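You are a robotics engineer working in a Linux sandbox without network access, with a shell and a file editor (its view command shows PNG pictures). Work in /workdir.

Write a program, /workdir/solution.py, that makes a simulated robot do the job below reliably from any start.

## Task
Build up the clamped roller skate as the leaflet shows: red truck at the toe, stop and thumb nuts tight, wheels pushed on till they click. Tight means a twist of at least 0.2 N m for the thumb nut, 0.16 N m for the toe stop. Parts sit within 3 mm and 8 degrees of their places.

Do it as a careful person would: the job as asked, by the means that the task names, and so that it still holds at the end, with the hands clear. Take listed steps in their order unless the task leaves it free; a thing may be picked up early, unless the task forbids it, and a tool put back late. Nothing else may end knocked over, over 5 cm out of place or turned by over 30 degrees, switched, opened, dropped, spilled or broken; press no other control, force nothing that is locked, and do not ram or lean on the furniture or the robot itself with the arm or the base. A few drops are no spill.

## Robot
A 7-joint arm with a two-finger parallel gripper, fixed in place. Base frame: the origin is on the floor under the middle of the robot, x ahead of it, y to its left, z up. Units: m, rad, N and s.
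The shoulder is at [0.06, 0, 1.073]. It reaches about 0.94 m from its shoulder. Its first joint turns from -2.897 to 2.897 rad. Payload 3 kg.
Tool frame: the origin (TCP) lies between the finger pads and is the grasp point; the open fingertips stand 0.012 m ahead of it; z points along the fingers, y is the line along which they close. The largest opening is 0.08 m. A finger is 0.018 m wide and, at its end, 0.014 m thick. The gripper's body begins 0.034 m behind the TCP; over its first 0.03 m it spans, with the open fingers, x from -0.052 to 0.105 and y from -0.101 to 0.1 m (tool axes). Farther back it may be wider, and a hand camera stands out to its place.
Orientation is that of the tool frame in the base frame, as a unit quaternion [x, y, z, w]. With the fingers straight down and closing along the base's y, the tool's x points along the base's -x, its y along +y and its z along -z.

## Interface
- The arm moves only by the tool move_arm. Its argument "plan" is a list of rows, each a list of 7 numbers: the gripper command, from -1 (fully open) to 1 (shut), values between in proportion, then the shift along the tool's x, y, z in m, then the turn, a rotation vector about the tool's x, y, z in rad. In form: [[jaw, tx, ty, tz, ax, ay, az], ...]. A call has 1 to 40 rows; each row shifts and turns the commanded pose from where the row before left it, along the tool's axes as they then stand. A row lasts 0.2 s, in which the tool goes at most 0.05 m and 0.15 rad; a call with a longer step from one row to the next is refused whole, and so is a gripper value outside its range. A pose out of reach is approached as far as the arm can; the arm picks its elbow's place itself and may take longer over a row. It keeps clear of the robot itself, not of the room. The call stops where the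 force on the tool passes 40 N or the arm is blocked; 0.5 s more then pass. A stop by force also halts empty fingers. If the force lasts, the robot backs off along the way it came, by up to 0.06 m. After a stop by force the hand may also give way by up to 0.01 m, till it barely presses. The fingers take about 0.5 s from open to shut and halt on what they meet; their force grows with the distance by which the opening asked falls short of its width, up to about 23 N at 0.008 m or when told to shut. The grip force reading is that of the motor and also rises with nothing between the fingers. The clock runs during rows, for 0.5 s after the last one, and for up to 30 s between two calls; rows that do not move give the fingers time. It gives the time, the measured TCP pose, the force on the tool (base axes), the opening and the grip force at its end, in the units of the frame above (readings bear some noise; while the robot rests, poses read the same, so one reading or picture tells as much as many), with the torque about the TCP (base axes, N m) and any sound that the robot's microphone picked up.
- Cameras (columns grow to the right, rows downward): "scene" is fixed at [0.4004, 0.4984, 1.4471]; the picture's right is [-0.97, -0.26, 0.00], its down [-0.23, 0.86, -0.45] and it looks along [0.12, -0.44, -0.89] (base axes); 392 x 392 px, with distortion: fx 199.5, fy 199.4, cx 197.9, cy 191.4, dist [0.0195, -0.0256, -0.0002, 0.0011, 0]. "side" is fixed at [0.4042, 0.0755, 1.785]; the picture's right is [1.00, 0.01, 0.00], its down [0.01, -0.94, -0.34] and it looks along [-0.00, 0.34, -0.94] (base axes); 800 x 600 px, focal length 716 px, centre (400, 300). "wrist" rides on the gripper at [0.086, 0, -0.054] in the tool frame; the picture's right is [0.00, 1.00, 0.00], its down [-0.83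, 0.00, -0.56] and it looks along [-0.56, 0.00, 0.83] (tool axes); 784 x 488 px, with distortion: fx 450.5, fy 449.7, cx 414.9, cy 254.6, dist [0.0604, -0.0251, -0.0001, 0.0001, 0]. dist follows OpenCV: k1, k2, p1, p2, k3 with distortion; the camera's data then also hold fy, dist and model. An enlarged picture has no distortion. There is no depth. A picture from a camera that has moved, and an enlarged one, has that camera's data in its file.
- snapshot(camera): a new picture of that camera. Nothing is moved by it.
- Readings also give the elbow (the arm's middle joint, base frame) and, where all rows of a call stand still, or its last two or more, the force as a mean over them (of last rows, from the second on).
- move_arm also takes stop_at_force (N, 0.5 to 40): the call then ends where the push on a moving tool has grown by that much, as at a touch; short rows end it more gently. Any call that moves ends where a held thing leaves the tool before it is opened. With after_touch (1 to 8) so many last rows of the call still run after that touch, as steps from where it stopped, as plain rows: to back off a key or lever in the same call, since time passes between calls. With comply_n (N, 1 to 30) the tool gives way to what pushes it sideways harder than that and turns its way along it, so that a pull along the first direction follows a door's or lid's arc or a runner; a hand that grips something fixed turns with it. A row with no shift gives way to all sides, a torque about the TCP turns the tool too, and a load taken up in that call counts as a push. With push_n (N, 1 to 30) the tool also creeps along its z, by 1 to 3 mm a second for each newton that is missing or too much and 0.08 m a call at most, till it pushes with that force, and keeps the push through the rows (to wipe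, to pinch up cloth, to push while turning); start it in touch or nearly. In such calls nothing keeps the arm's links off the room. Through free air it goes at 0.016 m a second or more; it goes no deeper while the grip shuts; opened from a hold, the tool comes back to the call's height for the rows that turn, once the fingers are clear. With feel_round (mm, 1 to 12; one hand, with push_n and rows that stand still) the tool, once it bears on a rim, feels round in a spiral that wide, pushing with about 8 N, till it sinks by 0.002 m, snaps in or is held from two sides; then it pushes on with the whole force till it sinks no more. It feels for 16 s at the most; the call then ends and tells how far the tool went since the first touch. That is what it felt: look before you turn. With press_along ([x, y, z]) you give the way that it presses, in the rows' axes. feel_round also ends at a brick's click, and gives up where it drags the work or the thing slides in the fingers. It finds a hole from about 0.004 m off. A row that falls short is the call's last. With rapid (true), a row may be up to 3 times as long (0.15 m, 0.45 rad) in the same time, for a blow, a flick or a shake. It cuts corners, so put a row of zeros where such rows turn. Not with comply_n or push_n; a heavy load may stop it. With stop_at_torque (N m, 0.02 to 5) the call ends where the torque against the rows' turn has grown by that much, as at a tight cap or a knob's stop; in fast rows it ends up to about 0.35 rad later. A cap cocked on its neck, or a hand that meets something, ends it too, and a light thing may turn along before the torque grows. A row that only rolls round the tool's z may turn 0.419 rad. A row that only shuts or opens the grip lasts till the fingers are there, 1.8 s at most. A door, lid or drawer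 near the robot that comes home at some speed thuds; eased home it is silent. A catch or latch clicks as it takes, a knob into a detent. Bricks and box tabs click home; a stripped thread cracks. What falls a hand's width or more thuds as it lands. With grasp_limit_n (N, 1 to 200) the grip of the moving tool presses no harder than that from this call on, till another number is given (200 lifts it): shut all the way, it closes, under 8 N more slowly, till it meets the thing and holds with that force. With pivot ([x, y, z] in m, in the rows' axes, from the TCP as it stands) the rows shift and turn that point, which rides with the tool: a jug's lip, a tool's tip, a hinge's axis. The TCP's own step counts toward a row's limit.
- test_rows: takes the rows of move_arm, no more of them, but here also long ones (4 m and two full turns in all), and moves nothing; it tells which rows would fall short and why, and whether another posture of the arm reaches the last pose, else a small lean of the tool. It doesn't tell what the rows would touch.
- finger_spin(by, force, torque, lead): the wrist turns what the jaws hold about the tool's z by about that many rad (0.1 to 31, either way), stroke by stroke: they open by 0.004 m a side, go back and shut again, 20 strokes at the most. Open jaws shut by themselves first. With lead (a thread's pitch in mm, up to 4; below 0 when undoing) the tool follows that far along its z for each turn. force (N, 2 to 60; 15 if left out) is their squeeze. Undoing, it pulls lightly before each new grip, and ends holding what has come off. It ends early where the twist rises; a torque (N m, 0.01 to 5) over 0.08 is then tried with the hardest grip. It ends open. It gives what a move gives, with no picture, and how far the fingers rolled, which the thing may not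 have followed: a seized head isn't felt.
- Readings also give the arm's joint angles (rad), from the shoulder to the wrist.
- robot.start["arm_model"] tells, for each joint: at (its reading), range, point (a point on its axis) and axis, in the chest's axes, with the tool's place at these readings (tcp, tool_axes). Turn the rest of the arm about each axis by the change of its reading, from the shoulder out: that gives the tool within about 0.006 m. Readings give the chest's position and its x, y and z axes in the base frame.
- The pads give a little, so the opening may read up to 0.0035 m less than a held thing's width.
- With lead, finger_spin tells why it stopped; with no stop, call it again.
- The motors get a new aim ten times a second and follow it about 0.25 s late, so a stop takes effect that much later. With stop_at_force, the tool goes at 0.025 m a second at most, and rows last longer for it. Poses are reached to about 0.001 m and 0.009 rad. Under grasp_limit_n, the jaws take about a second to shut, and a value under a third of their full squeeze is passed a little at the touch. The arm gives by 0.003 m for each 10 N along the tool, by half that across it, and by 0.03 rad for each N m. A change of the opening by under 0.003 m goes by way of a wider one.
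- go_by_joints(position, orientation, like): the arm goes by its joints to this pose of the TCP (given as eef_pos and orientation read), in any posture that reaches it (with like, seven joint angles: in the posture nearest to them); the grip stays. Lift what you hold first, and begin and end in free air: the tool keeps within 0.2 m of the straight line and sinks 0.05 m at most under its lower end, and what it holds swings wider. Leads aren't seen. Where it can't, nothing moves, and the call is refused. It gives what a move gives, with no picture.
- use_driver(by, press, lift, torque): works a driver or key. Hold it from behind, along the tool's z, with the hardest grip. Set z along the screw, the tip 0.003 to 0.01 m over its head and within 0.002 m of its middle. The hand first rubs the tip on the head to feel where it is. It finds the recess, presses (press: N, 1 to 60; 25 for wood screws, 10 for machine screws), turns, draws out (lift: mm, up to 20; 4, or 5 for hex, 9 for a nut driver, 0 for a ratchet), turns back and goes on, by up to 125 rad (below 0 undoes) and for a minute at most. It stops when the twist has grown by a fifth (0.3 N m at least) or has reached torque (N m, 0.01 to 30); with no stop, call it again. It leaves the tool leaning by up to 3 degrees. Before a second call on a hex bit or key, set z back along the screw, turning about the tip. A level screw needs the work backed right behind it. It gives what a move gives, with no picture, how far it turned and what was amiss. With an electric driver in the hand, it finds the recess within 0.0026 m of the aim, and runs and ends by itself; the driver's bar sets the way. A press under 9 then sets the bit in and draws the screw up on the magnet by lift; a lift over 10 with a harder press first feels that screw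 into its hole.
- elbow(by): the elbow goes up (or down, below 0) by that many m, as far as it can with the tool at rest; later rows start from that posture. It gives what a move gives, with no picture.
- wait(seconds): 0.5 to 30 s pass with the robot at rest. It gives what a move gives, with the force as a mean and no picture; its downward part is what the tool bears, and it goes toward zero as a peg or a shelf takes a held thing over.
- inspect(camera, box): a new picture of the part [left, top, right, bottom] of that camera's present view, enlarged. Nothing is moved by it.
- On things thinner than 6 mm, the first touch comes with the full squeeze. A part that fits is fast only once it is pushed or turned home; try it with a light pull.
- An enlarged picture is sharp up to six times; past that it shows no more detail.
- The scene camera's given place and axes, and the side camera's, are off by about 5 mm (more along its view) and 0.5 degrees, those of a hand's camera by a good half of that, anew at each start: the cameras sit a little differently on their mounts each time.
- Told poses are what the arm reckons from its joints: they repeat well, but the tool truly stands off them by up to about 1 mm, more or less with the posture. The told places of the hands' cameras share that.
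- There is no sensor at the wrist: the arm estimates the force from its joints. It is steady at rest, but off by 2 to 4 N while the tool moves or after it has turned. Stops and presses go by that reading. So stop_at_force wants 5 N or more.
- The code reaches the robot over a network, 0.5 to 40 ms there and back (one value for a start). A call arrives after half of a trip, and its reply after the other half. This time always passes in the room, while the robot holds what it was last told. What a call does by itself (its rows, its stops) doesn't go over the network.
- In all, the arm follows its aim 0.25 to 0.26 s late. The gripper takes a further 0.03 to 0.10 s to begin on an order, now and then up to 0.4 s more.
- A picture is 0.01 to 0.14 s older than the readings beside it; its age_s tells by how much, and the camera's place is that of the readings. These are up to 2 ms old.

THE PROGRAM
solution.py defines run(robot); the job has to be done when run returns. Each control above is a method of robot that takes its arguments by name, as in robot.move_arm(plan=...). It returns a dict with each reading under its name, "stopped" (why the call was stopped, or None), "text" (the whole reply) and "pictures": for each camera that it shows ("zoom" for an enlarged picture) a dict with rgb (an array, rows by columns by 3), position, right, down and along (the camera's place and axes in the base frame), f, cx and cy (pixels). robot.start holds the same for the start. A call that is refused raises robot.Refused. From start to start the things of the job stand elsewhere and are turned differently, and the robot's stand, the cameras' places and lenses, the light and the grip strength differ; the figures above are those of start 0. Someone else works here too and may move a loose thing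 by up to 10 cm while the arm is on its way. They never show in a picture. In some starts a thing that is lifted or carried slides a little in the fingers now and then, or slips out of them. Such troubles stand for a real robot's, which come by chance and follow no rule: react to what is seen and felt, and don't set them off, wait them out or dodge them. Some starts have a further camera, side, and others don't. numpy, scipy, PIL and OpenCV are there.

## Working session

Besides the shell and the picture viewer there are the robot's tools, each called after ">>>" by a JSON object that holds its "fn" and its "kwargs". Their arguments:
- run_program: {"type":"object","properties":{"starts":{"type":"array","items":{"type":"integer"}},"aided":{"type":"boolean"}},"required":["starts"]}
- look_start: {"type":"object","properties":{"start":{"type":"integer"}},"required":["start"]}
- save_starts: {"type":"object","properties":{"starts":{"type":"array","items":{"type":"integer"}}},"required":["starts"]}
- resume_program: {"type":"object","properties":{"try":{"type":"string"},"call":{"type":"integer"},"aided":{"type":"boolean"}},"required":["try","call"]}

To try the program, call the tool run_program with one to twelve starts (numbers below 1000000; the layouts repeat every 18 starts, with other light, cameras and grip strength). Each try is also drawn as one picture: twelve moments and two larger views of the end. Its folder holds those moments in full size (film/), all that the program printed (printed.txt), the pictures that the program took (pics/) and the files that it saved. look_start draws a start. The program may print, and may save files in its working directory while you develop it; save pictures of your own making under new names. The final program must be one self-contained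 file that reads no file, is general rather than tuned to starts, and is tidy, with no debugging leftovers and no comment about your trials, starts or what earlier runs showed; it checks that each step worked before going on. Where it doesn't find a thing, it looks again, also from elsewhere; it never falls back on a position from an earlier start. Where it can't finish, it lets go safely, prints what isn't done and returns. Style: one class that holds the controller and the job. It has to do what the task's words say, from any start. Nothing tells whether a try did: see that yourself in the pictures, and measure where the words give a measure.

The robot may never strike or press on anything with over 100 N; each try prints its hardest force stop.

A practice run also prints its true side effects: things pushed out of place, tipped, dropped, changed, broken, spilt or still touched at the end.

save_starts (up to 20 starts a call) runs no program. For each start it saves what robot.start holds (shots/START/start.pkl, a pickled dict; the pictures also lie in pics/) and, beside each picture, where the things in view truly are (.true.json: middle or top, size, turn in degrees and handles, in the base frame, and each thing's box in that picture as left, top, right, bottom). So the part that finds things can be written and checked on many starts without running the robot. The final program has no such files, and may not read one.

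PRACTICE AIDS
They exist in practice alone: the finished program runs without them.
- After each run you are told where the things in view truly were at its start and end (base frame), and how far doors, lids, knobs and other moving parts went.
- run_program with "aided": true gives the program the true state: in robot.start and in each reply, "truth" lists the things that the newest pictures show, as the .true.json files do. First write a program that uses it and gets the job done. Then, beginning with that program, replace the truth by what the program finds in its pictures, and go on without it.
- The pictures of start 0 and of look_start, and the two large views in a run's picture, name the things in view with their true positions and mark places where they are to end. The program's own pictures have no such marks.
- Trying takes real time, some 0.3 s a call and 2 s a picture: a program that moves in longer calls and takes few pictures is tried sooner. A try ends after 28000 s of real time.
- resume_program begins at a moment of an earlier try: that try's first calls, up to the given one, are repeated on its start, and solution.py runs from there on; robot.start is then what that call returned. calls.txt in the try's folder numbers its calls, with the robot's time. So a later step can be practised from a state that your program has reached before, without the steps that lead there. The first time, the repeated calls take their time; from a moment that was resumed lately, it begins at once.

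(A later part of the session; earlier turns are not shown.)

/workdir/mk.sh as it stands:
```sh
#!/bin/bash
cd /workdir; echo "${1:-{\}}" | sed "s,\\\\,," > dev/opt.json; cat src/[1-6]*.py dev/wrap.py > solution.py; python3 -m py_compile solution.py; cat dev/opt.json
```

>>> {"fn": "resume_program", "kwargs": {"try": "025_start7216", "call": 423}}

```text
start 7216: the program ran to its end; ended at 1143 s after 87 calls; force stops 0; side effects: none; picture: runs/027_start7216/film.png
truly, at the start (base frame, m): cushion washer middle [0.577, 0.396, 0.76], turned -45.0 degrees; blue barrel cushion middle [0.688, 0.49, 0.752], turned -173.0 degrees; silver skate truck middle [0.592, 0.489, 0.771], turned -45.0 degrees; cushion washer middle [0.538, 0.435, 0.76], turned -45.0 degrees; cushion washer middle [0.765, 0.176, 0.76], turned -45.0 degrees; blue barrel cushion middle [0.599, 0.321, 0.746], turned -174.0 degrees; red skate truck middle [0.858, 0.19, 0.771], turned -45.0 degrees; yellow cone cushion middle [0.802, 0.37, 0.746], turned -75.0 degrees; cushion washer middle [0.803, 0.137, 0.76], turned -45.0 degrees; thumb nut middle [0.525, 0.599, 0.748], turned 179.0 degrees; skate wheel middle [0.406, 0.36, 0.776], turned 45.0 degrees; skate wheel middle [0.463, 0.303, 0.776], turned 45.0 degrees; thumb nut middle [0.821, -0.026, 0.748], turned -84.0 degrees; skate wheel middle [0.671, 0.063, 0.776], turned 45.0 degrees; skate wheel middle [0.727, 0.006, 0.776], turned 45.0 degrees; toe stop middle [0.912, 0.091, 0.757], turned 146.0 degrees
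truly, at the end (base frame, m): cushion washer middle [0.632, 0.239, 0.882], turned -38.0 degrees; blue barrel cushion middle [0.632, 0.239, 0.89], turned -170.0 degrees; silver skate truck middle [0.62, 0.227, 0.899], turned 135.0 degrees; yellow cone cushion middle [0.283, 0.435, 0.746], turned 107.0 degrees; cushion washer middle [0.538, 0.434, 0.76], turned -45.0 degrees; cushion washer middle [0.699, 0.305, 0.882], turned -53.0 degrees; blue barrel cushion middle [0.699, 0.306, 0.891], turned -173.0 degrees; red skate truck middle [0.711, 0.317, 0.899], turned -44.0 degrees; cushion washer middle [0.803, 0.137, 0.76], turned -45.0 degrees; thumb nut middle [0.525, 0.599, 0.748], turned 179.0 degrees; skate wheel middle [0.405, 0.358, 0.776], turned -135.0 degrees; skate wheel middle [0.461, 0.302, 0.776], turned -135.0 degrees; thumb nut middle [0.821, -0.026, 0.748], turned -84.0 degrees; skate wheel middle [0.671, 0.063, 0.776], turned 44.0 degrees; skate wheel middle [0.728, 0.003, 0.776], turned -137.0 degrees; parts board middle [0.786, 0.119, 0.759], turned -45.0 degrees
```

```bash
cd /workdir; cut -c1-150 $(ls -d runs/* | tail -1)/log.txt
```

```text
== 6 silver truck at the heel call 423 t=0 cpu=3
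  051 locate TRUCK s0.54 c0.68 d[-0.4  0.1 -0.3] r1
  pick silver truck at [ -76. -209. -106.] t153 park c1.2 lean 2/2 [-90, -2, 6, -28, -153, 7, 0]
  052 pregrasp TRUCK s0.47 c0.00 d[ 0.5  0.  -0.1] r[0. 0. 0.]
  gap 14.7 of 15.6
  053 inhand TRUCK s0.38 c0.00 d[ 0.1  0.2 -1.1] r[ 0.2 -1.2  0.2]
  entered 0.6 0.0
  054 locate TRUCK s0.49 c0.74 d[-0.2 -0.6  0.3] r0
  pick silver truck at [ -42.  245. -105.] t154 park c6.3 lean 49/53 [180, -75, 45, 5, 7, 0]
  055 pregrasp TRUCK s0.55 c0.00 d[-0.2 -0.4 -0.3] r[0. 0. 0.]
  gap 17.6 of 17.5
  056 inhand TRUCK s0.37 c0.00 d[ 0.6 -0.   0.1] r[ 0.1 -0.2  0.1]
  entered 0.4 0.0
  057 locate TRUCK s0.47 c0.71 d[ -8.    1.2 -10. ] r32
  pick silver truck at [ -69. -234. -110.] t20 c0.6 lean 13/6 [90, 0, 5, 19, 6, 7, 0]
  058 pregrasp TRUCK s0.53 c0.00 d[ 0.8 -0.5  0.1] r[0. 0. 0.]
  gap 15.4 of 15.9
  059 inhand TRUCK s0.60 c0.00 d[ 0.3 -0.9  0.6] r[-1.5 -0.9 -0.7]
  060 host SKATE s0.60 c0.00 d[ 0.3 -0.3 -0.1] r[-0.1 -0.   0. ]
  entered 0.7 0.0
    #501 move_arm row 4: F grew 
  gave 1.9
  061 check TRUCK s0.53 c0.92 d[ 1.  -0.6  1.9] r[-0.8  2.4  0.1]
== 7 yellow cushion at the toe call 510 t=1143 cpu=41
end call 510 t=1143 cpu=41
```

```bash
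cd /workdir; ./mk.sh; cat dev/rep.sh
```

```text
{}
#!/bin/bash
for d in /workdir/runs/$1_*; do echo "## $(basename $d) $(tail -1 $d/log.txt | cut -c1-60) $(tail -1 $d/printed.txt | cut -c1-50)"; awk '/^==/{h=$2" "$3" "$4" c"$(NF-2)} /^!!|blocked|felt|short|missed|thud|crack|passed its limit|was blocked|low: [a-z]|park|refused|pop/{ if(h!=""){print "=",h; h=""}; print substr($0,1,110)}' $d/log.txt | head -${2:-14}; done
```

>>> {"fn": "run_program", "kwargs": {"starts": [9016,7212,7200,7201,7202,7203,7204,7213]}}

```text
start 9016: the program ran to its end; ended at 2044 s after 894 calls; force stops 1, the hardest at 40 N; side effects: none; picture: runs/028_start9016/film.png
truly, at the start (base frame, m): cushion washer middle [0.577, 0.396, 0.76], turned -45.0 degrees; blue barrel cushion middle [0.688, 0.49, 0.752], turned -173.0 degrees; silver skate truck middle [0.592, 0.489, 0.771], turned -45.0 degrees; yellow cone cushion middle [0.283, 0.435, 0.746], turned 107.0 degrees; cushion washer middle [0.538, 0.435, 0.76], turned -45.0 degrees; cushion washer middle [0.765, 0.176, 0.76], turned -45.0 degrees; blue barrel cushion middle [0.599, 0.321, 0.746], turned -174.0 degrees; red skate truck middle [0.858, 0.19, 0.771], turned -45.0 degrees; yellow cone cushion middle [0.802, 0.37, 0.746], turned -75.0 degrees; cushion washer middle [0.803, 0.137, 0.76], turned -45.0 degrees; thumb nut middle [0.525, 0.599, 0.748], turned 179.0 degrees; skate wheel middle [0.406, 0.36, 0.776], turned 45.0 degrees; skate wheel middle [0.463, 0.303, 0.776], turned 45.0 degrees; thumb nut middle [0.821, -0.026, 0.748], turned -84.0 degrees; skate wheel middle [0.671, 0.063, 0.776], turned 45.0 degrees; skate wheel middle [0.727, 0.006, 0.776], turned 45.0 degrees
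truly, at the end (base frame, m): cushion washer middle [0.699, 0.306, 0.882], turned -53.0 degrees; blue barrel cushion middle [0.633, 0.239, 0.89], turned -164.0 degrees; silver skate truck middle [0.621, 0.227, 0.9], turned 133.0 degrees; yellow cone cushion middle [0.633, 0.239, 0.909], turned 178.0 degrees; cushion washer middle [0.633, 0.239, 0.918], turned -35.0 degrees; cushion washer middle [0.632, 0.239, 0.882], turned -81.0 degrees; blue barrel cushion middle [0.698, 0.306, 0.89], turned -173.0 degrees; red skate truck middle [0.711, 0.317, 0.9], turned -46.0 degrees; yellow cone cushion middle [0.698, 0.305, 0.909], turned -34.0 degrees; cushion washer middle [0.698, 0.305, 0.918], turned -93.0 degrees; thumb nut middle [0.699, 0.305, 0.928], turned 157.0 degrees; skate wheel middle [0.575, 0.26, 0.914], turned -137.0 degrees; skate wheel middle [0.68, 0.364, 0.914], turned -136.0 degrees; thumb nut middle [0.632, 0.239, 0.928], turned -91.0 degrees; skate wheel middle [0.757, 0.285, 0.914], turned -134.0 degrees; skate wheel middle [0.651, 0.179, 0.914], turned -137.0 degrees
looking round: stopped in row 13: the held thing left the tool; the commanded pose is now the measured one
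washer at the toe: stopped in row 12: the held thing left the tool; the commanded pose is now the measured one
blue cushion at the heel: the held thing left the tool; the commanded pose is now the measured one
The skate is built up.

start 7212: the program ran to its end; ended at 2001 s after 877 calls; force stops 0; side effects: none; picture: runs/028_start7212/film.png
truly, at the start (base frame, m): cushion washer middle [0.122, 0.466, 0.76], turned -1.0 degrees; blue barrel cushion middle [0.153, 0.58, 0.754], turned 172.0 degrees; silver skate truck middle [0.069, 0.543, 0.771], turned -1.0 degrees; yellow cone cushion middle [0.175, 0.513, 0.746], turned -19.0 degrees; cushion washer middle [0.067, 0.467, 0.76], turned -1.0 degrees; cushion washer middle [0.407, 0.477, 0.76], turned 2.0 degrees; blue barrel cushion middle [0.641, 0.404, 0.746], turned 157.0 degrees; red skate truck middle [0.448, 0.637, 0.757], turned 167.0 degrees; yellow cone cushion middle [0.213, 0.416, 0.754], turned -144.0 degrees; cushion washer middle [0.462, 0.479, 0.76], turned 2.0 degrees; thumb nut middle [-0.009, 0.427, 0.756], turned 48.0 degrees; skate wheel middle [0.025, 0.322, 0.776], turned 89.0 degrees; skate wheel middle [0.105, 0.32, 0.776], turned 89.0 degrees; thumb nut middle [0.544, 0.403, 0.756], turned -104.0 degrees; skate wheel middle [0.428, 0.331, 0.776], turned 92.0 degrees; skate wheel middle [0.508, 0.335, 0.776], turned 92.0 degrees
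truly, at the end (base frame, m): cushion washer middle [0.278, 0.416, 0.882], turned -3.0 degrees; blue barrel cushion middle [0.277, 0.51, 0.89], turned 172.0 degrees; silver skate truck middle [0.278, 0.4, 0.9], turned -179.0 degrees; yellow cone cushion middle [0.278, 0.416, 0.909], turned 56.0 degrees; cushion washer middle [0.278, 0.417, 0.918], turned -16.0 degrees; cushion washer middle [0.278, 0.51, 0.882], turned -8.0 degrees; blue barrel cushion middle [0.279, 0.416, 0.89], turned 158.0 degrees; red skate truck middle [0.278, 0.526, 0.9], turned 0.0 degrees; yellow cone cushion middle [0.278, 0.509, 0.909], turned 139.0 degrees; cushion washer middle [0.278, 0.509, 0.918], turned -59.0 degrees; thumb nut middle [0.278, 0.416, 0.928], turned 29.0 degrees; skate wheel middle [0.223, 0.388, 0.914], turned -89.0 degrees; skate wheel middle [0.223, 0.537, 0.914], turned -90.0 degrees; thumb nut middle [0.278, 0.51, 0.928], turned -123.0 degrees; skate wheel middle [0.333, 0.538, 0.914], turned 90.0 degrees; skate wheel middle [0.334, 0.389, 0.914], turned -89.0 degrees
red truck at the toe: the red truck cannot be made out in the fingers
silver truck at the heel: stopped in row 8: the held thing left the tool; the commanded pose is now the measured one
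The skate is built up.

start 7200: the program ran to its end; ended at 1551 s after 659 calls; force stops 0; side effects: none; picture: runs/028_start7200/film.png
truly, at the start (base frame, m): cushion washer middle [0.4, 0.502, 0.76], turned -45.0 degrees; blue barrel cushion middle [0.369, 0.269, 0.746], turned 153.0 degrees; silver skate truck middle [0.485, 0.531, 0.757], turned 54.0 degrees; yellow cone cushion middle [0.439, 0.668, 0.752], turned -169.0 degrees; cushion washer middle [0.361, 0.541, 0.76], turned -45.0 degrees; cushion washer middle [0.638, 0.304, 0.76], turned -60.0 degrees; blue barrel cushion middle [0.698, 0.381, 0.752], turned -86.0 degrees; red skate truck middle [0.731, 0.295, 0.771], turned -60.0 degrees; yellow cone cushion middle [0.394, 0.217, 0.746], turned -32.0 degrees; cushion washer middle [0.666, 0.257, 0.76], turned -60.0 degrees; thumb nut middle [0.182, 0.555, 0.748], turned -36.0 degrees; skate wheel middle [0.23, 0.466, 0.776], turned 45.0 degrees; skate wheel middle [0.286, 0.409, 0.776], turned 45.0 degrees; thumb nut middle [0.621, 0.114, 0.753], turned 31.0 degrees; skate wheel middle [0.519, 0.218, 0.776], turned 30.0 degrees; skate wheel middle [0.56, 0.149, 0.776], turned 30.0 degrees
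truly, at the end (base frame, m): cushion washer middle [0.522, 0.412, 0.882], turned -49.0 degrees; blue barrel cushion middle [0.455, 0.345, 0.89], turned 151.0 degrees; silver skate truck middle [0.444, 0.333, 0.9], turned 133.0 degrees; yellow cone cushion middle [0.456, 0.345, 0.909], turned -165.0 degrees; cushion washer middle [0.521, 0.411, 0.918], turned -107.0 degrees; cushion washer middle [0.456, 0.345, 0.882], turned -73.0 degrees; blue barrel cushion middle [0.522, 0.412, 0.89], turned -67.0 degrees; red skate truck middle [0.533, 0.423, 0.9], turned -46.0 degrees; yellow cone cushion middle [0.521, 0.411, 0.909], turned -27.0 degrees; cushion washer middle [0.456, 0.345, 0.918], turned -59.0 degrees; thumb nut middle [0.455, 0.345, 0.928], turned -46.0 degrees; skate wheel middle [0.398, 0.366, 0.914], turned -137.0 degrees; skate wheel middle [0.503, 0.471, 0.914], turned 44.0 degrees; thumb nut middle [0.522, 0.412, 0.928], turned 95.0 degrees; skate wheel middle [0.579, 0.391, 0.914], turned -133.0 degrees; skate wheel middle [0.474, 0.285, 0.914], turned -137.0 degrees
The skate is built up.

start 7201: the program ran to its end; ended at 1665 s after 671 calls; force stops 0; side effects: none; picture: runs/028_start7201/film.png
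truly, at the start (base frame, m): cushion washer middle [0.638, 0.172, 0.76], turned -90.0 degrees; blue barrel cushion middle [0.624, 0.103, 0.746], turned 29.0 degrees; silver skate truck middle [0.707, 0.152, 0.758], turned -178.0 degrees; yellow cone cushion middle [0.746, 0.223, 0.754], turned -148.0 degrees; cushion washer middle [0.638, 0.227, 0.76], turned -90.0 degrees; cushion washer middle [0.638, -0.128, 0.76], turned -90.0 degrees; blue barrel cushion middle [0.556, -0.307, 0.746], turned -82.0 degrees; red skate truck middle [0.728, -0.075, 0.754], turned -109.0 degrees; yellow cone cushion middle [0.496, 0.093, 0.751], turned -70.0 degrees; cushion washer middle [0.638, -0.183, 0.76], turned -90.0 degrees; thumb nut middle [0.594, 0.351, 0.748], turned 147.0 degrees; skate wheel middle [0.492, 0.267, 0.776], turned 0.0 degrees; skate wheel middle [0.492, 0.187, 0.776], turned 0.0 degrees; thumb nut middle [0.573, -0.238, 0.756], turned -90.0 degrees; skate wheel middle [0.492, -0.143, 0.776], turned 0.0 degrees; skate wheel middle [0.492, -0.223, 0.776], turned 0.0 degrees
truly, at the end (base frame, m): cushion washer middle [0.66, 0.022, 0.882], turned -86.0 degrees; blue barrel cushion middle [0.66, 0.023, 0.89], turned 26.0 degrees; silver skate truck middle [0.55, 0.022, 0.9], turned 89.0 degrees; yellow cone cushion middle [0.567, 0.022, 0.909], turned -151.0 degrees; cushion washer middle [0.566, 0.022, 0.918], turned -96.0 degrees; cushion washer middle [0.566, 0.022, 0.882], turned -95.0 degrees; blue barrel cushion middle [0.566, 0.022, 0.89], turned -85.0 degrees; red skate truck middle [0.676, 0.022, 0.9], turned -92.0 degrees; yellow cone cushion middle [0.66, 0.022, 0.909], turned -74.0 degrees; cushion washer middle [0.659, 0.022, 0.918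], turned -114.0 degrees; thumb nut middle [0.566, 0.022, 0.928], turned 117.0 degrees; skate wheel middle [0.54, 0.078, 0.914], turned -1.0 degrees; skate wheel middle [0.689, 0.077, 0.914], turned -2.0 degrees; thumb nut middle [0.66, 0.022, 0.928], turned -97.0 degrees; skate wheel middle [0.686, -0.033, 0.914], turned 178.0 degrees; skate wheel middle [0.538, -0.033, 0.914], turned 179.0 degrees
blue cushion at the heel: the blue cushion is no longer where it was
The skate is built up.

start 7202: the program ran to its end; ended at 2000 s after 728 calls; force stops 0; side effects: none; picture: runs/028_start7202/film.png
truly, at the start (base frame, m): cushion washer middle [0.212, 0.713, 0.76], turned -36.0 degrees; blue barrel cushion middle [0.32, 0.651, 0.754], turned -150.0 degrees; silver skate truck middle [0.321, 0.747, 0.754], turned 19.0 degrees; yellow cone cushion middle [0.145, 0.481, 0.746], turned -113.0 degrees; cushion washer middle [0.168, 0.745, 0.76], turned -36.0 degrees; cushion washer middle [0.453, 0.46, 0.76], turned -50.0 degrees; blue barrel cushion middle [0.364, 0.46, 0.746], turned -74.0 degrees; red skate truck middle [0.531, 0.57, 0.758], turned 4.0 degrees; yellow cone cushion middle [0.555, 0.295, 0.746], turned -150.0 degrees; cushion washer middle [0.489, 0.418, 0.76], turned -50.0 degrees; thumb nut middle [0.151, 0.687, 0.756], turned 38.0 degrees; skate wheel middle [0.05, 0.649, 0.776], turned 54.0 degrees; skate wheel middle [0.115, 0.603, 0.776], turned 54.0 degrees; thumb nut middle [0.508, 0.304, 0.753], turned 33.0 degrees; skate wheel middle [0.351, 0.355, 0.776], turned 40.0 degrees; skate wheel middle [0.402, 0.293, 0.776], turned 40.0 degrees
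truly, at the end (base frame, m): cushion washer middle [0.278, 0.522, 0.882], turned -36.0 degrees; blue barrel cushion middle [0.345, 0.589, 0.89], turned -151.0 degrees; silver skate truck middle [0.267, 0.51, 0.9], turned 135.0 degrees; yellow cone cushion middle [0.345, 0.588, 0.909], turned -119.0 degrees; cushion washer middle [0.279, 0.522, 0.918], turned -29.0 degrees; cushion washer middle [0.345, 0.588, 0.882], turned -47.0 degrees; blue barrel cushion middle [0.279, 0.521, 0.89], turned -64.0 degrees; red skate truck middle [0.357, 0.6, 0.9], turned -45.0 degrees; yellow cone cushion middle [0.279, 0.522, 0.909], turned 146.0 degrees; cushion washer middle [0.344, 0.588, 0.918], turned -92.0 degrees; thumb nut middle [0.345, 0.588, 0.928], turned 20.0 degrees; skate wheel middle [0.22, 0.542, 0.914], turned -135.0 degrees; skate wheel middle [0.325, 0.647, 0.914], turned 45.0 degrees; thumb nut middle [0.279, 0.522, 0.928], turned -3.0 degrees; skate wheel middle [0.404, 0.569, 0.914], turned 39.0 degrees; skate wheel middle [0.299, 0.464, 0.914], turned -134.0 degrees
blue cushion at the toe: the blue cushion is no longer where it was
thumb nut at the heel: the thumb nut is not tight: it keeps turning
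The skate is built up.

start 7203: the program ran to its end; ended at 1659 s after 692 calls; force stops 0; side effects: none; picture: runs/028_start7203/film.png
truly, at the start (base frame, m): cushion washer middle [0.685, 0.354, 0.76], turned -90.0 degrees; blue barrel cushion middle [0.664, 0.56, 0.746], turned -139.0 degrees; silver skate truck middle [0.769, 0.311, 0.757], turned 61.0 degrees; yellow cone cushion middle [0.471, 0.19, 0.746], turned -18.0 degrees; cushion washer middle [0.685, 0.409, 0.76], turned -90.0 degrees; cushion washer middle [0.684, 0.078, 0.76], turned -92.0 degrees; blue barrel cushion middle [0.651, 0.164, 0.754], turned -58.0 degrees; red skate truck middle [0.767, 0.123, 0.757], turned -136.0 degrees; yellow cone cushion middle [0.763, -0.029, 0.754], turned -27.0 degrees; cushion washer middle [0.682, 0.023, 0.76], turned -92.0 degrees; thumb nut middle [0.651, 0.487, 0.756], turned 63.0 degrees; skate wheel middle [0.539, 0.45, 0.776], turned 0.0 degrees; skate wheel middle [0.539, 0.37, 0.776], turned 0.0 degrees; thumb nut middle [0.557, -0.093, 0.748], turned 77.0 degrees; skate wheel middle [0.537, 0.069, 0.776], turned -2.0 degrees; skate wheel middle [0.534, -0.011, 0.776], turned -2.0 degrees
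truly, at the end (base frame, m): cushion washer middle [0.71, 0.222, 0.882], turned -74.0 degrees; blue barrel cushion middle [0.615, 0.222, 0.89], turned -139.0 degrees; silver skate truck middle [0.599, 0.222, 0.9], turned 90.0 degrees; yellow cone cushion middle [0.709, 0.222, 0.909], turned -33.0 degrees; cushion washer middle [0.709, 0.223, 0.918], turned -72.0 degrees; cushion washer middle [0.616, 0.222, 0.882], turned -85.0 degrees; blue barrel cushion middle [0.71, 0.223, 0.89], turned -61.0 degrees; red skate truck middle [0.726, 0.222, 0.9], turned -91.0 degrees; yellow cone cushion middle [0.616, 0.222, 0.909], turned -91.0 degrees; cushion washer middle [0.616, 0.222, 0.918], turned -97.0 degrees; thumb nut middle [0.71, 0.222, 0.928], turned 36.0 degrees; skate wheel middle [0.589, 0.278, 0.914], turned 0.0 degrees; skate wheel middle [0.738, 0.278, 0.914], turned -1.0 degrees; thumb nut middle [0.616, 0.222, 0.928], turned 62.0 degrees; skate wheel middle [0.737, 0.167, 0.914], turned 179.0 degrees; skate wheel middle [0.588, 0.167, 0.914], turned 0.0 degrees
The skate is built up.

start 7204: the program ran to its end; ended at 1541 s after 655 calls; force stops 0; side effects: none; picture: runs/028_start7204/film.png
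truly, at the start (base frame, m): cushion washer middle [0.192, 0.571, 0.76], turned -4.0 degrees; blue barrel cushion middle [0.115, 0.616, 0.754], turned -16.0 degrees; silver skate truck middle [0.184, 0.721, 0.758], turned 122.0 degrees; yellow cone cushion middle [0.288, 0.654, 0.746], turned -75.0 degrees; cushion washer middle [0.137, 0.576, 0.76], turned -4.0 degrees; cushion washer middle [0.539, 0.564, 0.76], turned 7.0 degrees; blue barrel cushion middle [0.65, 0.513, 0.754], turned 79.0 degrees; red skate truck middle [0.585, 0.647, 0.771], turned 7.0 degrees; yellow cone cushion middle [0.316, 0.566, 0.754], turned 44.0 degrees; cushion washer middle [0.594, 0.571, 0.76], turned 7.0 degrees; thumb nut middle [0.109, 0.51, 0.756], turned -26.0 degrees; skate wheel middle [0.086, 0.433, 0.776], turned 86.0 degrees; skate wheel middle [0.166, 0.427, 0.776], turned 86.0 degrees; thumb nut middle [0.702, 0.466, 0.751], turned -63.0 degrees; skate wheel middle [0.572, 0.421, 0.776], turned 97.0 degrees; skate wheel middle [0.652, 0.431, 0.776], turned 97.0 degrees
truly, at the end (base frame, m): cushion washer middle [0.378, 0.516, 0.882], turned 22.0 degrees; blue barrel cushion middle [0.378, 0.61, 0.89], turned -9.0 degrees; silver skate truck middle [0.378, 0.5, 0.9], turned 179.0 degrees; yellow cone cushion middle [0.378, 0.517, 0.909], turned -18.0 degrees; cushion washer middle [0.378, 0.517, 0.918], turned 7.0 degrees; cushion washer middle [0.378, 0.61, 0.882], turned 5.0 degrees; blue barrel cushion middle [0.379, 0.516, 0.89], turned 94.0 degrees; red skate truck middle [0.378, 0.626, 0.9], turned -1.0 degrees; yellow cone cushion middle [0.378, 0.609, 0.909], turned 94.0 degrees; cushion washer middle [0.378, 0.609, 0.918], turned -16.0 degrees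; thumb nut middle [0.378, 0.61, 0.928], turned -42.0 degrees; skate wheel middle [0.322, 0.49, 0.914], turned -91.0 degrees; skate wheel middle [0.323, 0.639, 0.914], turned 89.0 degrees; thumb nut middle [0.378, 0.516, 0.928], turned -86.0 degrees; skate wheel middle [0.434, 0.636, 0.914], turned -90.0 degrees; skate wheel middle [0.433, 0.488, 0.914], turned -91.0 degrees
The skate is built up.

start 7213: the program ran to its end; ended at 1683 s after 651 calls; force stops 0; side effects: none; picture: runs/028_start7213/film.png
truly, at the start (base frame, m): cushion washer middle [0.331, 0.555, 0.76], turned -40.0 degrees; blue barrel cushion middle [0.217, 0.563, 0.754], turned 174.0 degrees; silver skate truck middle [0.338, 0.649, 0.771], turned -40.0 degrees; yellow cone cushion middle [0.106, 0.623, 0.746], turned 33.0 degrees; cushion washer middle [0.289, 0.59, 0.76], turned -40.0 degrees; cushion washer middle [0.491, 0.323, 0.76], turned -45.0 degrees; blue barrel cushion middle [0.673, 0.302, 0.752], turned 19.0 degrees; red skate truck middle [0.625, 0.398, 0.757], turned 90.0 degrees; yellow cone cushion middle [0.508, 0.369, 0.754], turned 12.0 degrees; cushion washer middle [0.53, 0.284, 0.76], turned -45.0 degrees; thumb nut middle [0.187, 0.598, 0.756], turned 127.0 degrees; skate wheel middle [0.164, 0.504, 0.776], turned 50.0 degrees; skate wheel middle [0.226, 0.453, 0.776], turned 50.0 degrees; thumb nut middle [0.578, 0.175, 0.748], turned 61.0 degrees; skate wheel middle [0.398, 0.208, 0.776], turned 45.0 degrees; skate wheel middle [0.455, 0.152, 0.776], turned 45.0 degrees
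truly, at the end (base frame, m): cushion washer middle [0.415, 0.447, 0.882], turned -38.0 degrees; blue barrel cushion middle [0.416, 0.447, 0.89], turned -178.0 degrees; silver skate truck middle [0.338, 0.369, 0.9], turned 134.0 degrees; yellow cone cushion middle [0.35, 0.381, 0.909], turned 32.0 degrees; cushion washer middle [0.415, 0.447, 0.918], turned -103.0 degrees; cushion washer middle [0.349, 0.38, 0.882], turned -53.0 degrees; blue barrel cushion middle [0.35, 0.38, 0.89], turned 19.0 degrees; red skate truck middle [0.427, 0.459, 0.9], turned -46.0 degrees; yellow cone cushion middle [0.415, 0.447, 0.909], turned -47.0 degrees; cushion washer middle [0.35, 0.381, 0.918], turned -42.0 degrees; thumb nut middle [0.416, 0.447, 0.928], turned 103.0 degrees; skate wheel middle [0.291, 0.401, 0.914], turned 44.0 degrees; skate wheel middle [0.397, 0.506, 0.914], turned 44.0 degrees; thumb nut middle [0.349, 0.38, 0.928], turned 34.0 degrees; skate wheel middle [0.474, 0.426, 0.914], turned -136.0 degrees; skate wheel middle [0.368, 0.321, 0.914], turned -136.0 degrees
The skate is built up.
```

```bash
cd /workdir; bash dev/rep.sh 028 22; grep -A22 "== 12" runs/028_start7202/log.txt | cut -c1-130 | head -40; grep -A60 "== 13" runs/028_start7202/log.txt | cut -c1-130 | grep -v "pregrasp\|  gap"
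```

```text
## 028_start7200 end call 659 t=1551 cpu=88 The skate is built up.
## 028_start7201 end call 671 t=1665 cpu=94 The skate is built up.
= 4 blue cushion c169
!! #177 the blue cushion is no longer where it was
## 028_start7202 end call 728 t=2000 cpu=100 The skate is built up.
= 3 blue cushion c141
!! #149 the blue cushion is no longer where it was
= 3 blue cushion c150
  survey 14+3 in 15 calls; low: wash[32, 237, -110]0.57
= 12 thumb nut c491
!! #556 the thumb nut is not tight: it keeps turning
= 16 wheel on c690
  blocked 18.2 21.0
  felt -0.2 1.1
## 028_start7203 end call 692 t=1659 cpu=117 The skate is built up.
  pick silver truck at [ 106.   88. -114.] t30 park c1.1 lean 6/13 [90, -3, 4, -25, 34, 7, 0]
= 2 washer at c135
  blocked 47.5 50.5
  felt 12.1 2.8
## 028_start7204 end call 655 t=1541 cpu=94 The skate is built up.
## 028_start7212 end call 873 t=2001 cpu=188 The skate is built up.
  survey 17+0 in 15 calls; low: whee[-141, 254, -95]0.51 silv[79, 210, -99]0.45 wash[16, -182, -109]0.58 wash[
= 5 red truck c218
!! #236 the red truck cannot be made out in the fingers
= 5 red truck c250
  survey 12+5 in 15 calls; low: yell[-46, 64, -116]0.50 wash[4, 212, -109]0.57
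= 6 silver truck c307
!! #321 stopped in row 8: the held thing left the tool; the commanded pose is 
= 6 silver truck c324
  survey 11+6 in 29 calls; low: wash[14, -182, -109]0.58
  pick silver truck at [ 163.  151. -110.] t155 park c1.8 lean 6/2 [-90, -2, 7, -28, -154, 7, 0]
  pick silver truck at [ -58.  214. -106.] t153 park c5.6 lean 52/49 [180, -79, 43, 1, 7, 0]
  pick silver truck at [ -61.  174. -105.] t153 park c5.5 lean 58/44 [180, -84, 43, -1, 8, 0]
= 16 wheel on c835
    refused after #841 go_by_joints it found no way there; nothing moved
    refused after #842 go_by_joints it found no way there; nothing moved
    refused after #842 go_by_joints it found no way there; nothing moved
    refused after #843 go_by_joints it found no way there; nothing moved
## 028_start7213 end call 651 t=1683 cpu=80 The skate is built up.
## 028_start9016 end call 894 t=2044 cpu=239 The skate is built up.
  pick silver truck at [100. 205. -99.] t0 park c1.0 lean 6/16 [-90, 0, 6, -18, -6, 7, 0]
  pick silver truck at [ -43.  204. -109.] t21 park c3.1 lean 24/42 [90, 24, 5, -33, 20, 7, 0]
!! #72 stopped in row 13: the held thing left the tool; the commanded pose is
  pick silver truck at [  -5.  171. -109.] t25 park c1.0 lean 14/3 [-90, 1, 6, -17, -19, 7, 0]
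  pick silver truck at [ -42.  204. -109.] t21 park c5.0 lean 25/40 [90, 24, 5, -37, 16, 7, 0]
= 1 washer at c214
    #226 move_arm row 12: the held thing left the tool thud
!! #226 stopped in row 12: the held thing left the tool; the commanded pose is
= 4 blue cushion c350
    #366 go_by_joints the held thing left the tool thud, thud
!! #366 the held thing left the tool; the commanded pose is now the measured o
= 4 blue cushion c368
  pick blue cushion at [ 105.  337. -119.] t90 park c1.6 lean 2/13 [193, 88, -9, 0, 7, 0]
= 5 red truck c450
    #463 move_arm row 1: F passed its limit at 40 N (the readings ar 
== 12 thumb nut at the heel call 491 t=1066 cpu=84
  064 locate NUT s0.55 c0.95 d[-0.9 -1.6 -1.2] r2
  pick thumb nut at [ -41. -316. -116.] t89 c2.6 lean 44/45 [223, 45, 0, 2, 7, 0]
  065 pregrasp NUT s0.69 c0.00 d[ 0.8  0.6 -0. ] r[0. 0. 0.]
  gap 25.9 of 26.4
  066 inhand NUT s0.81 c0.00 d[-0.5  0.1 -0.6] r[-1.1 -0.3  0.1]
  067 host SKATE s0.22 c0.00 d[-0.1 -0.5  0.3] r[0.  0.1 0. ]
    #514 move_arm row 6: F grew 
  entered 1.2 0.0
!! #556 the thumb nut is not tight: it keeps turning
== 12 thumb nut at the heel call 556 t=1668 cpu=86
  068 check NUT s0.49 c0.95 d[ 0.1 -0.2  2.3] r[0.1 0.4 0.9]
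  survey 4+13 in 15 calls; low: 
    #581 finger_spin the twist at the wrist rose to the torque asked fo 
  069 check NUT s0.51 c0.96 d[0.4 0.  1.8] r[ 1.1 -0.7 -0.7]
== 13 wheel on the red truck call 587 t=1750 cpu=88
  070 locate WHEEL s0.77 c0.83 d[ 0.2 -0.2  0.4] r1
  pick wheel at [-105.  173.  -94.] t90 c0.3 lean 3/3 [255, 90, 0, 0, 7, 0]
  071 pregrasp WHEEL s0.87 c0.00 d[-1.   0.6  0.4] r[0. 0. 0.]
  gap 54.7 of 56.0
  072 inhand WHEEL s0.67 c0.00 d[-0.7  0.3 -0.1] r[-0.3  0.3  0.7]
  073 host TRUCK s0.60 c0.00 d[-0.8  0.7 -0.1] r[-0.7 -0.2 -0.8]
    #612 move_arm  snap
  entered 0.4 0.0
    #613 move_arm row 8: F grew 
  push 0.4 True
  074 check WHEEL s0.66 c0.83 d[-0.6 -0.5 -0. ] r[-0.7  0.9  1.3]
== 14 wheel on the red truck call 621 t=1809 cpu=92
  075 locate WHEEL s0.60 c0.80 d[-0.7 -0.6 -0.2] r0
  pick wheel at [-115. -169.  -94.] t90 c0.3 lean 4/2 [315, 90, 0, 0, 7, 0]
  076 pregrasp WHEEL s0.81 c0.00 d[ 0.8 -0.   1.2] r[0. 0. 0.]
  gap 54.7 of 56.0
  077 inhand WHEEL s0.73 c0.00 d[-0.3 -0.3 -0.9] r[-0.2  0.3 -0. ]
== 13 wheel on the red truck call 587 t=1750 cpu=88
  070 locate WHEEL s0.77 c0.83 d[ 0.2 -0.2  0.4] r1
  pick wheel at [-105.  173.  -94.] t90 c0.3 lean 3/3 [255, 90, 0, 0, 7, 0]
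  072 inhand WHEEL s0.67 c0.00 d[-0.7  0.3 -0.1] r[-0.3  0.3  0.7]
  073 host TRUCK s0.60 c0.00 d[-0.8  0.7 -0.1] r[-0.7 -0.2 -0.8]
    #612 move_arm  snap
  entered 0.4 0.0
    #613 move_arm row 8: F grew 
  push 0.4 True
  074 check WHEEL s0.66 c0.83 d[-0.6 -0.5 -0. ] r[-0.7  0.9  1.3]
== 14 wheel on the red truck call 621 t=1809 cpu=92
  075 locate WHEEL s0.60 c0.80 d[-0.7 -0.6 -0.2] r0
  pick wheel at [-115. -169.  -94.] t90 c0.3 lean 4/2 [315, 90, 0, 0, 7, 0]
  077 inhand WHEEL s0.73 c0.00 d[-0.3 -0.3 -0.9] r[-0.2  0.3 -0. ]
  078 host TRUCK s0.54 c0.00 d[ 0.2 -0.8  0.1] r[-0.2 -0.4 -0.7]
  entered 1.3 0.0
    #648 move_arm row 10: F grew snap
  push -0.6 True
  079 check WHEEL s0.64 c0.79 d[-1.   0.6 -0.2] r[-0.9  0.7  0.8]
== 15 wheel on the silver truck call 656 t=1868 cpu=95
  080 locate WHEEL s0.89 c0.81 d[-0.4 -0.1  0.1] r0
  pick wheel at [-122. -249.  -93.] t90 c0.3 lean 6/2 [195, 90, 0, 0, 7, 0]
  082 inhand WHEEL s0.76 c0.00 d[ 0.1  0.1 -0.6] r[ 0.2 -0.2  0. ]
  083 host TRUCK s0.45 c0.00 d[-0.8  0.7 -0.1] r[-0.1 -0.3 -1.2]
    #681 move_arm  snap
  entered 0.4 0.0
    #682 move_arm row 7: F grew 
  push 0.4 True
  084 check WHEEL s0.62 c0.82 d[ 0.4  0.1 -0.1] r[0.  1.8 0.4]
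== 16 wheel on the silver truck call 690 t=1927 cpu=98
  085 locate WHEEL s0.69 c0.86 d[ 0.2 -2.   0.2] r1
  pick wheel at [-118.  252.  -93.] t90 c0.3 lean 2/3 [31, -90, 0, 0, 8, 0]
  087 inhand WHEEL s0.76 c0.00 d[-1.6  0.6 -0.2] r[-0.1  0.2  0.6]
  088 host TRUCK s0.00 c0.00 d[0. 0. 0.] r[0. 0. 0.]
    #717 move_arm row 8: F grew 
  blocked 18.2 21.0
    #719 move_arm row 5: it sank and bears again, or is held from tw snap
  felt -0.2 1.1
  entered -0.2 0.0
    #720 move_arm row 7: F grew 
  push -0.4 True
  089 check WHEEL s0.67 c0.79 d[-0.6  1.2  0.3] r[-0.3 -0.8 -1.2]
end call 728 t=2000 cpu=100
```

```bash
cd /workdir; awk '/^== 5/{p=1} /^== 7/{p=0} p' runs/028_start7212/log.txt | cut -c1-130; echo; awk '/^== 5/{p=1} /^== 6/{p=0} p' runs/028_start9016/log.txt | cut -c1-130; sed -n 8,22p runs/028_start9016/log.txt | cut -c1-130;  awk '/^== 6/{p=1} /^== 7/{p=0} p' runs/024_start5417/log.txt | cut -c1-130 | head -8
```

```text
== 5 red truck at the toe call 218 t=459 cpu=45
  028 locate TRUCK s0.40 c0.78 d[ 1.5  2.  -0.3] r2
  pick red truck at [ 174. -171. -114.] t30 c1.5 lean 9/22 [-90, 0, 5, -18, -22, 7, 0]
  029 pregrasp TRUCK s0.57 c0.00 d[-0.1  0.1 -0.2] r[0. 0. 0.]
  gap 14.0 of 15.9
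  030 inhand TRUCK s0.24 c0.00 d[ 0.5 -1.6 -0.9] r[-2.8 -1.3  0.8]
!! #236 the red truck cannot be made out in the fingers
  031 inhand TRUCK s0.33 c0.00 d[ -8.1 -12.2 -11.1] r[-30.6   6.5  10.7]
    #245 move_arm row 4: F grew 
    #246 move_arm row 3: F grew 
  entered 14.5 0.0
== 5 red truck at the toe call 250 t=532 cpu=57
  032 check TRUCK s0.15 c0.01 d[-0.2  0.3 19.4] r[ 0.6 -1.9  0.8]
  survey 12+5 in 15 calls; low: yell[-46, 64, -116]0.50 wash[4, 212, -109]0.57
  033 locate TRUCK s0.45 c0.78 d[-1.2  4.7 -3.7] r3
  pick red truck at [ -65.  172. -113.] t30 c1.3 lean 16/23 [90, 9, 5, 25, 21, 8, 0]
  034 pregrasp TRUCK s0.52 c0.00 d[ 0.8 -0.   0.8] r[0. 0. 0.]
  gap 14.7 of 15.7
  035 inhand TRUCK s0.48 c0.00 d[ 2.  -1.7  2.4] r[-0.1 -0.5  0.5]
  036 host SKATE s0.62 c0.00 d[ 0.7 -0.1  0.3] r[ 0.1 -0.   0.1]
  037 inhand TRUCK s0.59 c0.00 d[ 0.3 -0.2  0.5] r[-0.1 -0.1 -0.4]
  038 host SKATE s0.62 c0.00 d[0.6 0.1 0.3] r[ 0.1 -0.   0.1]
  entered 1.0 0.0
    #298 move_arm row 4: F grew 
  gave 2.2
  039 check TRUCK s0.47 c0.78 d[ 0.7 -1.   0.6] r[1.4 2.2 0.8]
== 6 silver truck at the heel call 307 t=635 cpu=75
  040 locate TRUCK s0.41 c0.84 d[ 1.4 -2.1  0. ] r1
  pick silver truck at [ 81. 209. -99.] t2 c0.9 lean 1/1 [90, 0, 6, 20, -1, 7, 0]
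  041 pregrasp TRUCK s0.59 c0.00 d[-0.3  0.5 -0. ] r[0. 0. 0.]
    #321 move_arm row 8: the held thing left the tool 
!! #321 stopped in row 8: the held thing left the tool; the commanded pose is 
== 6 silver truck at the heel call 324 t=672 cpu=78
  042 check TRUCK s0.12 c0.40 d[0.4 0.5 0.7] r[-1.  -0.4 -0.2]
  survey 11+6 in 29 calls; low: wash[14, -182, -109]0.58
  043 locate TRUCK s0.40 c0.84 d[ 0.2  0.3 -0.3] r3
  pick silver truck at [ 163.  151. -110.] t155 park c1.8 lean 6/2 [-90, -2, 7, -28, -154, 7, 0]
  044 pregrasp TRUCK s0.46 c0.00 d[-0.5 -0.1  0.6] r[0. 0. 0.]
  gap 14.7 of 15.6
  045 inhand TRUCK s0.37 c0.00 d[-0.4 -1.5  0.9] r[ 0.8 -0.5  0.8]
  entered 4.0 4.9
  046 locate TRUCK s0.44 c0.72 d[ 1.8 -4.4  3.1] r1
  pick silver truck at [ -58.  214. -106.] t153 park c5.6 lean 52/49 [180, -79, 43, 1, 7, 0]
  047 pregrasp TRUCK s0.52 c0.00 d[-0.3  0.5  0.3] r[0. 0. 0.]
  gap 17.5 of 17.5
  048 inhand TRUCK s0.48 c0.00 d[ 3.3  2.2 33.6] r[-1.8 58.3 -2.3]
  049 inhand TRUCK s0.35 c0.00 d[-6.   0.1 -5.2] r[1.5 0.3 0.3]
  050 inhand TRUCK s0.38 c0.00 d[ 1.4 -0.8 -0.8] r[-0.1 -1.6  0.9]
  entered 0.2 0.0
  051 locate TRUCK s0.42 c0.69 d[-8.7 -2.2 -3.2] r101
  pick silver truck at [ -61.  174. -105.] t153 park c5.5 lean 58/44 [180, -84, 43, -1, 8, 0]
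  052 pregrasp TRUCK s0.53 c0.00 d[-0.3 -0.6 -0.2] r[0. 0. 0.]
  gap 17.5 of 17.5
  053 inhand TRUCK s0.40 c0.00 d[ 8.7  1.4 31.6] r[-1.4 56.7 -1.5]
  054 inhand TRUCK s0.58 c0.00 d[ 19.9  -1.4 -27.4] r[  1.6 -57.5   3. ]
  055 inhand TRUCK s0.24 c0.00 d[ 4.6  1.7 35.3] r[-2.1 55.8 -1.3]
  entered -0.6 0.0
  056 locate TRUCK s0.39 c0.59 d[ -7.4 -12.2 -10.5] r24
  pick silver truck at [ -53. -213. -109.] t40 c1.1 lean 34/6 [90, -5, 5, 19, 4, 7, 0]
  057 pregrasp TRUCK s0.33 c0.00 d[ 0.2 -0.2  0. ] r[0. 0. 0.]
  gap 15.7 of 15.9
  058 inhand TRUCK s0.62 c0.00 d[-2.8 -0.6  6.7] r[-2.6 12.5  1.1]
  059 host SKATE s0.62 c0.00 d[0.1 0.1 0.2] r[ 0.  -0.2  0.1]
  060 inhand TRUCK s0.62 c0.00 d[-0.   0.3 -0.1] r[-0.2  0.4 -0. ]
  061 host SKATE s0.61 c0.00 d[-0.1  0.2  0.5] r[-0.1 -0.3  0.1]
  entered 0.8 0.0
    #484 move_arm row 4: F grew 
  gave 1.5
  062 check TRUCK s0.55 c0.93 d[ 0.7 -1.   0.9] r[-1.4  3.   0.8]

== 5 red truck at the toe call 450 t=960 cpu=198
  050 locate TRUCK s0.57 c0.82 d[1.1 3.3 0.4] r1
  pick red truck at [  79. -191.  -99.] t0 c1.5 lean 13/13 [90, -1, 7, 20, -13, 8, 0]
  051 pregrasp TRUCK s0.55 c0.00 d[-0.6 -0.1 -0.3] r[0. 0. 0.]
    #463 move_arm row 1: F passed its limit at 40 N (the readings ar 
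  gap 15.8 of 15.9
  052 inhand TRUCK s0.56 c0.00 d[-0.1  0.3 -0.4] r[-0.3 -1.2 -0.9]
  053 host SKATE s0.56 c0.00 d[ 0.2 -0.1  0.5] r[ 0. -0.  0.]
  entered -0.0 0.0
    #476 move_arm row 4: F grew 
  gave 1.0
  054 check TRUCK s0.41 c0.77 d[ 0.8 -0.5  1.3] r[-1.8  1.   0.3]
  004 inhand TRUCK s0.59 c0.00 d[-0.5  0.6  1. ] r[ 0.4  0.5 -0.2]
  entered 0.2 0.0
  005 locate TRUCK s0.55 c0.64 d[-1.1 -0.4 -1.1] r1
  pick silver truck at [ -43.  204. -109.] t21 park c3.1 lean 24/42 [90, 24, 5, -33, 20, 7, 0]
  006 pregrasp TRUCK s0.56 c0.00 d[-0.4  0.3  0.5] r[0. 0. 0.]
    #72 move_arm row 13: the held thing left the tool 
!! #72 stopped in row 13: the held thing left the tool; the commanded pose is
  survey 17+0 in 15 calls; low: 
  007 locate CONE s0.80 c0.96 d[-0.1 -0.6 -1.3] r1
  hooks 15.9 1.2 2.7 12.1
  008 locate TRUCK s0.64 c0.75 d[ 0.2 -0.1  1.7] r5
  pick silver truck at [  -5.  171. -109.] t25 park c1.0 lean 14/3 [-90, 1, 6, -17, -19, 7, 0]
  009 pregrasp TRUCK s0.50 c0.00 d[ 0.2  0.3 -0. ] r[0. 0. 0.]
  gap 15.5 of 16.0
  010 inhand TRUCK s0.50 c0.00 d[-2.4 -0.2  1. ] r[ 0.9  4.4 -0. ]
== 6 silver truck at the heel call 246 t=548 cpu=81
  033 locate TRUCK s0.59 c0.71 d[-0.  -0.3 -0. ] r0
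  pick silver truck at [  76.  120. -108.] t31 c1.3 lean 16/20 [90, 20, 5, -19, 2, 7, 0]
  034 pregrasp TRUCK s0.56 c0.00 d[0.6 0.2 0.2] r[0. 0. 0.]
    #258 move_arm row 8: the held thing left the tool 
!! #258 stopped in row 8: the held thing left the tool; the commanded pose is 
== 6 silver truck at the heel call 262 t=585 cpu=85
  035 check TRUCK s0.14 c0.39 d[ 0.3 -0.   4.1] r[ 1.  -0.3 -0.3]
```

```bash
cd /workdir; python3 - <<'E'
import cv2,numpy as np,glob
d='runs/028_start7212/'
im=[cv2.imread(glob.glob(d+n+'*.jpg')[0]) for n in ('030','031','048','049','053','054')]
cv2.imwrite('/tmp/a.png',np.vstack([np.hstack(im[k:k+2]) for k in (0,2,4)]))
E
```

```text
(no output)
```

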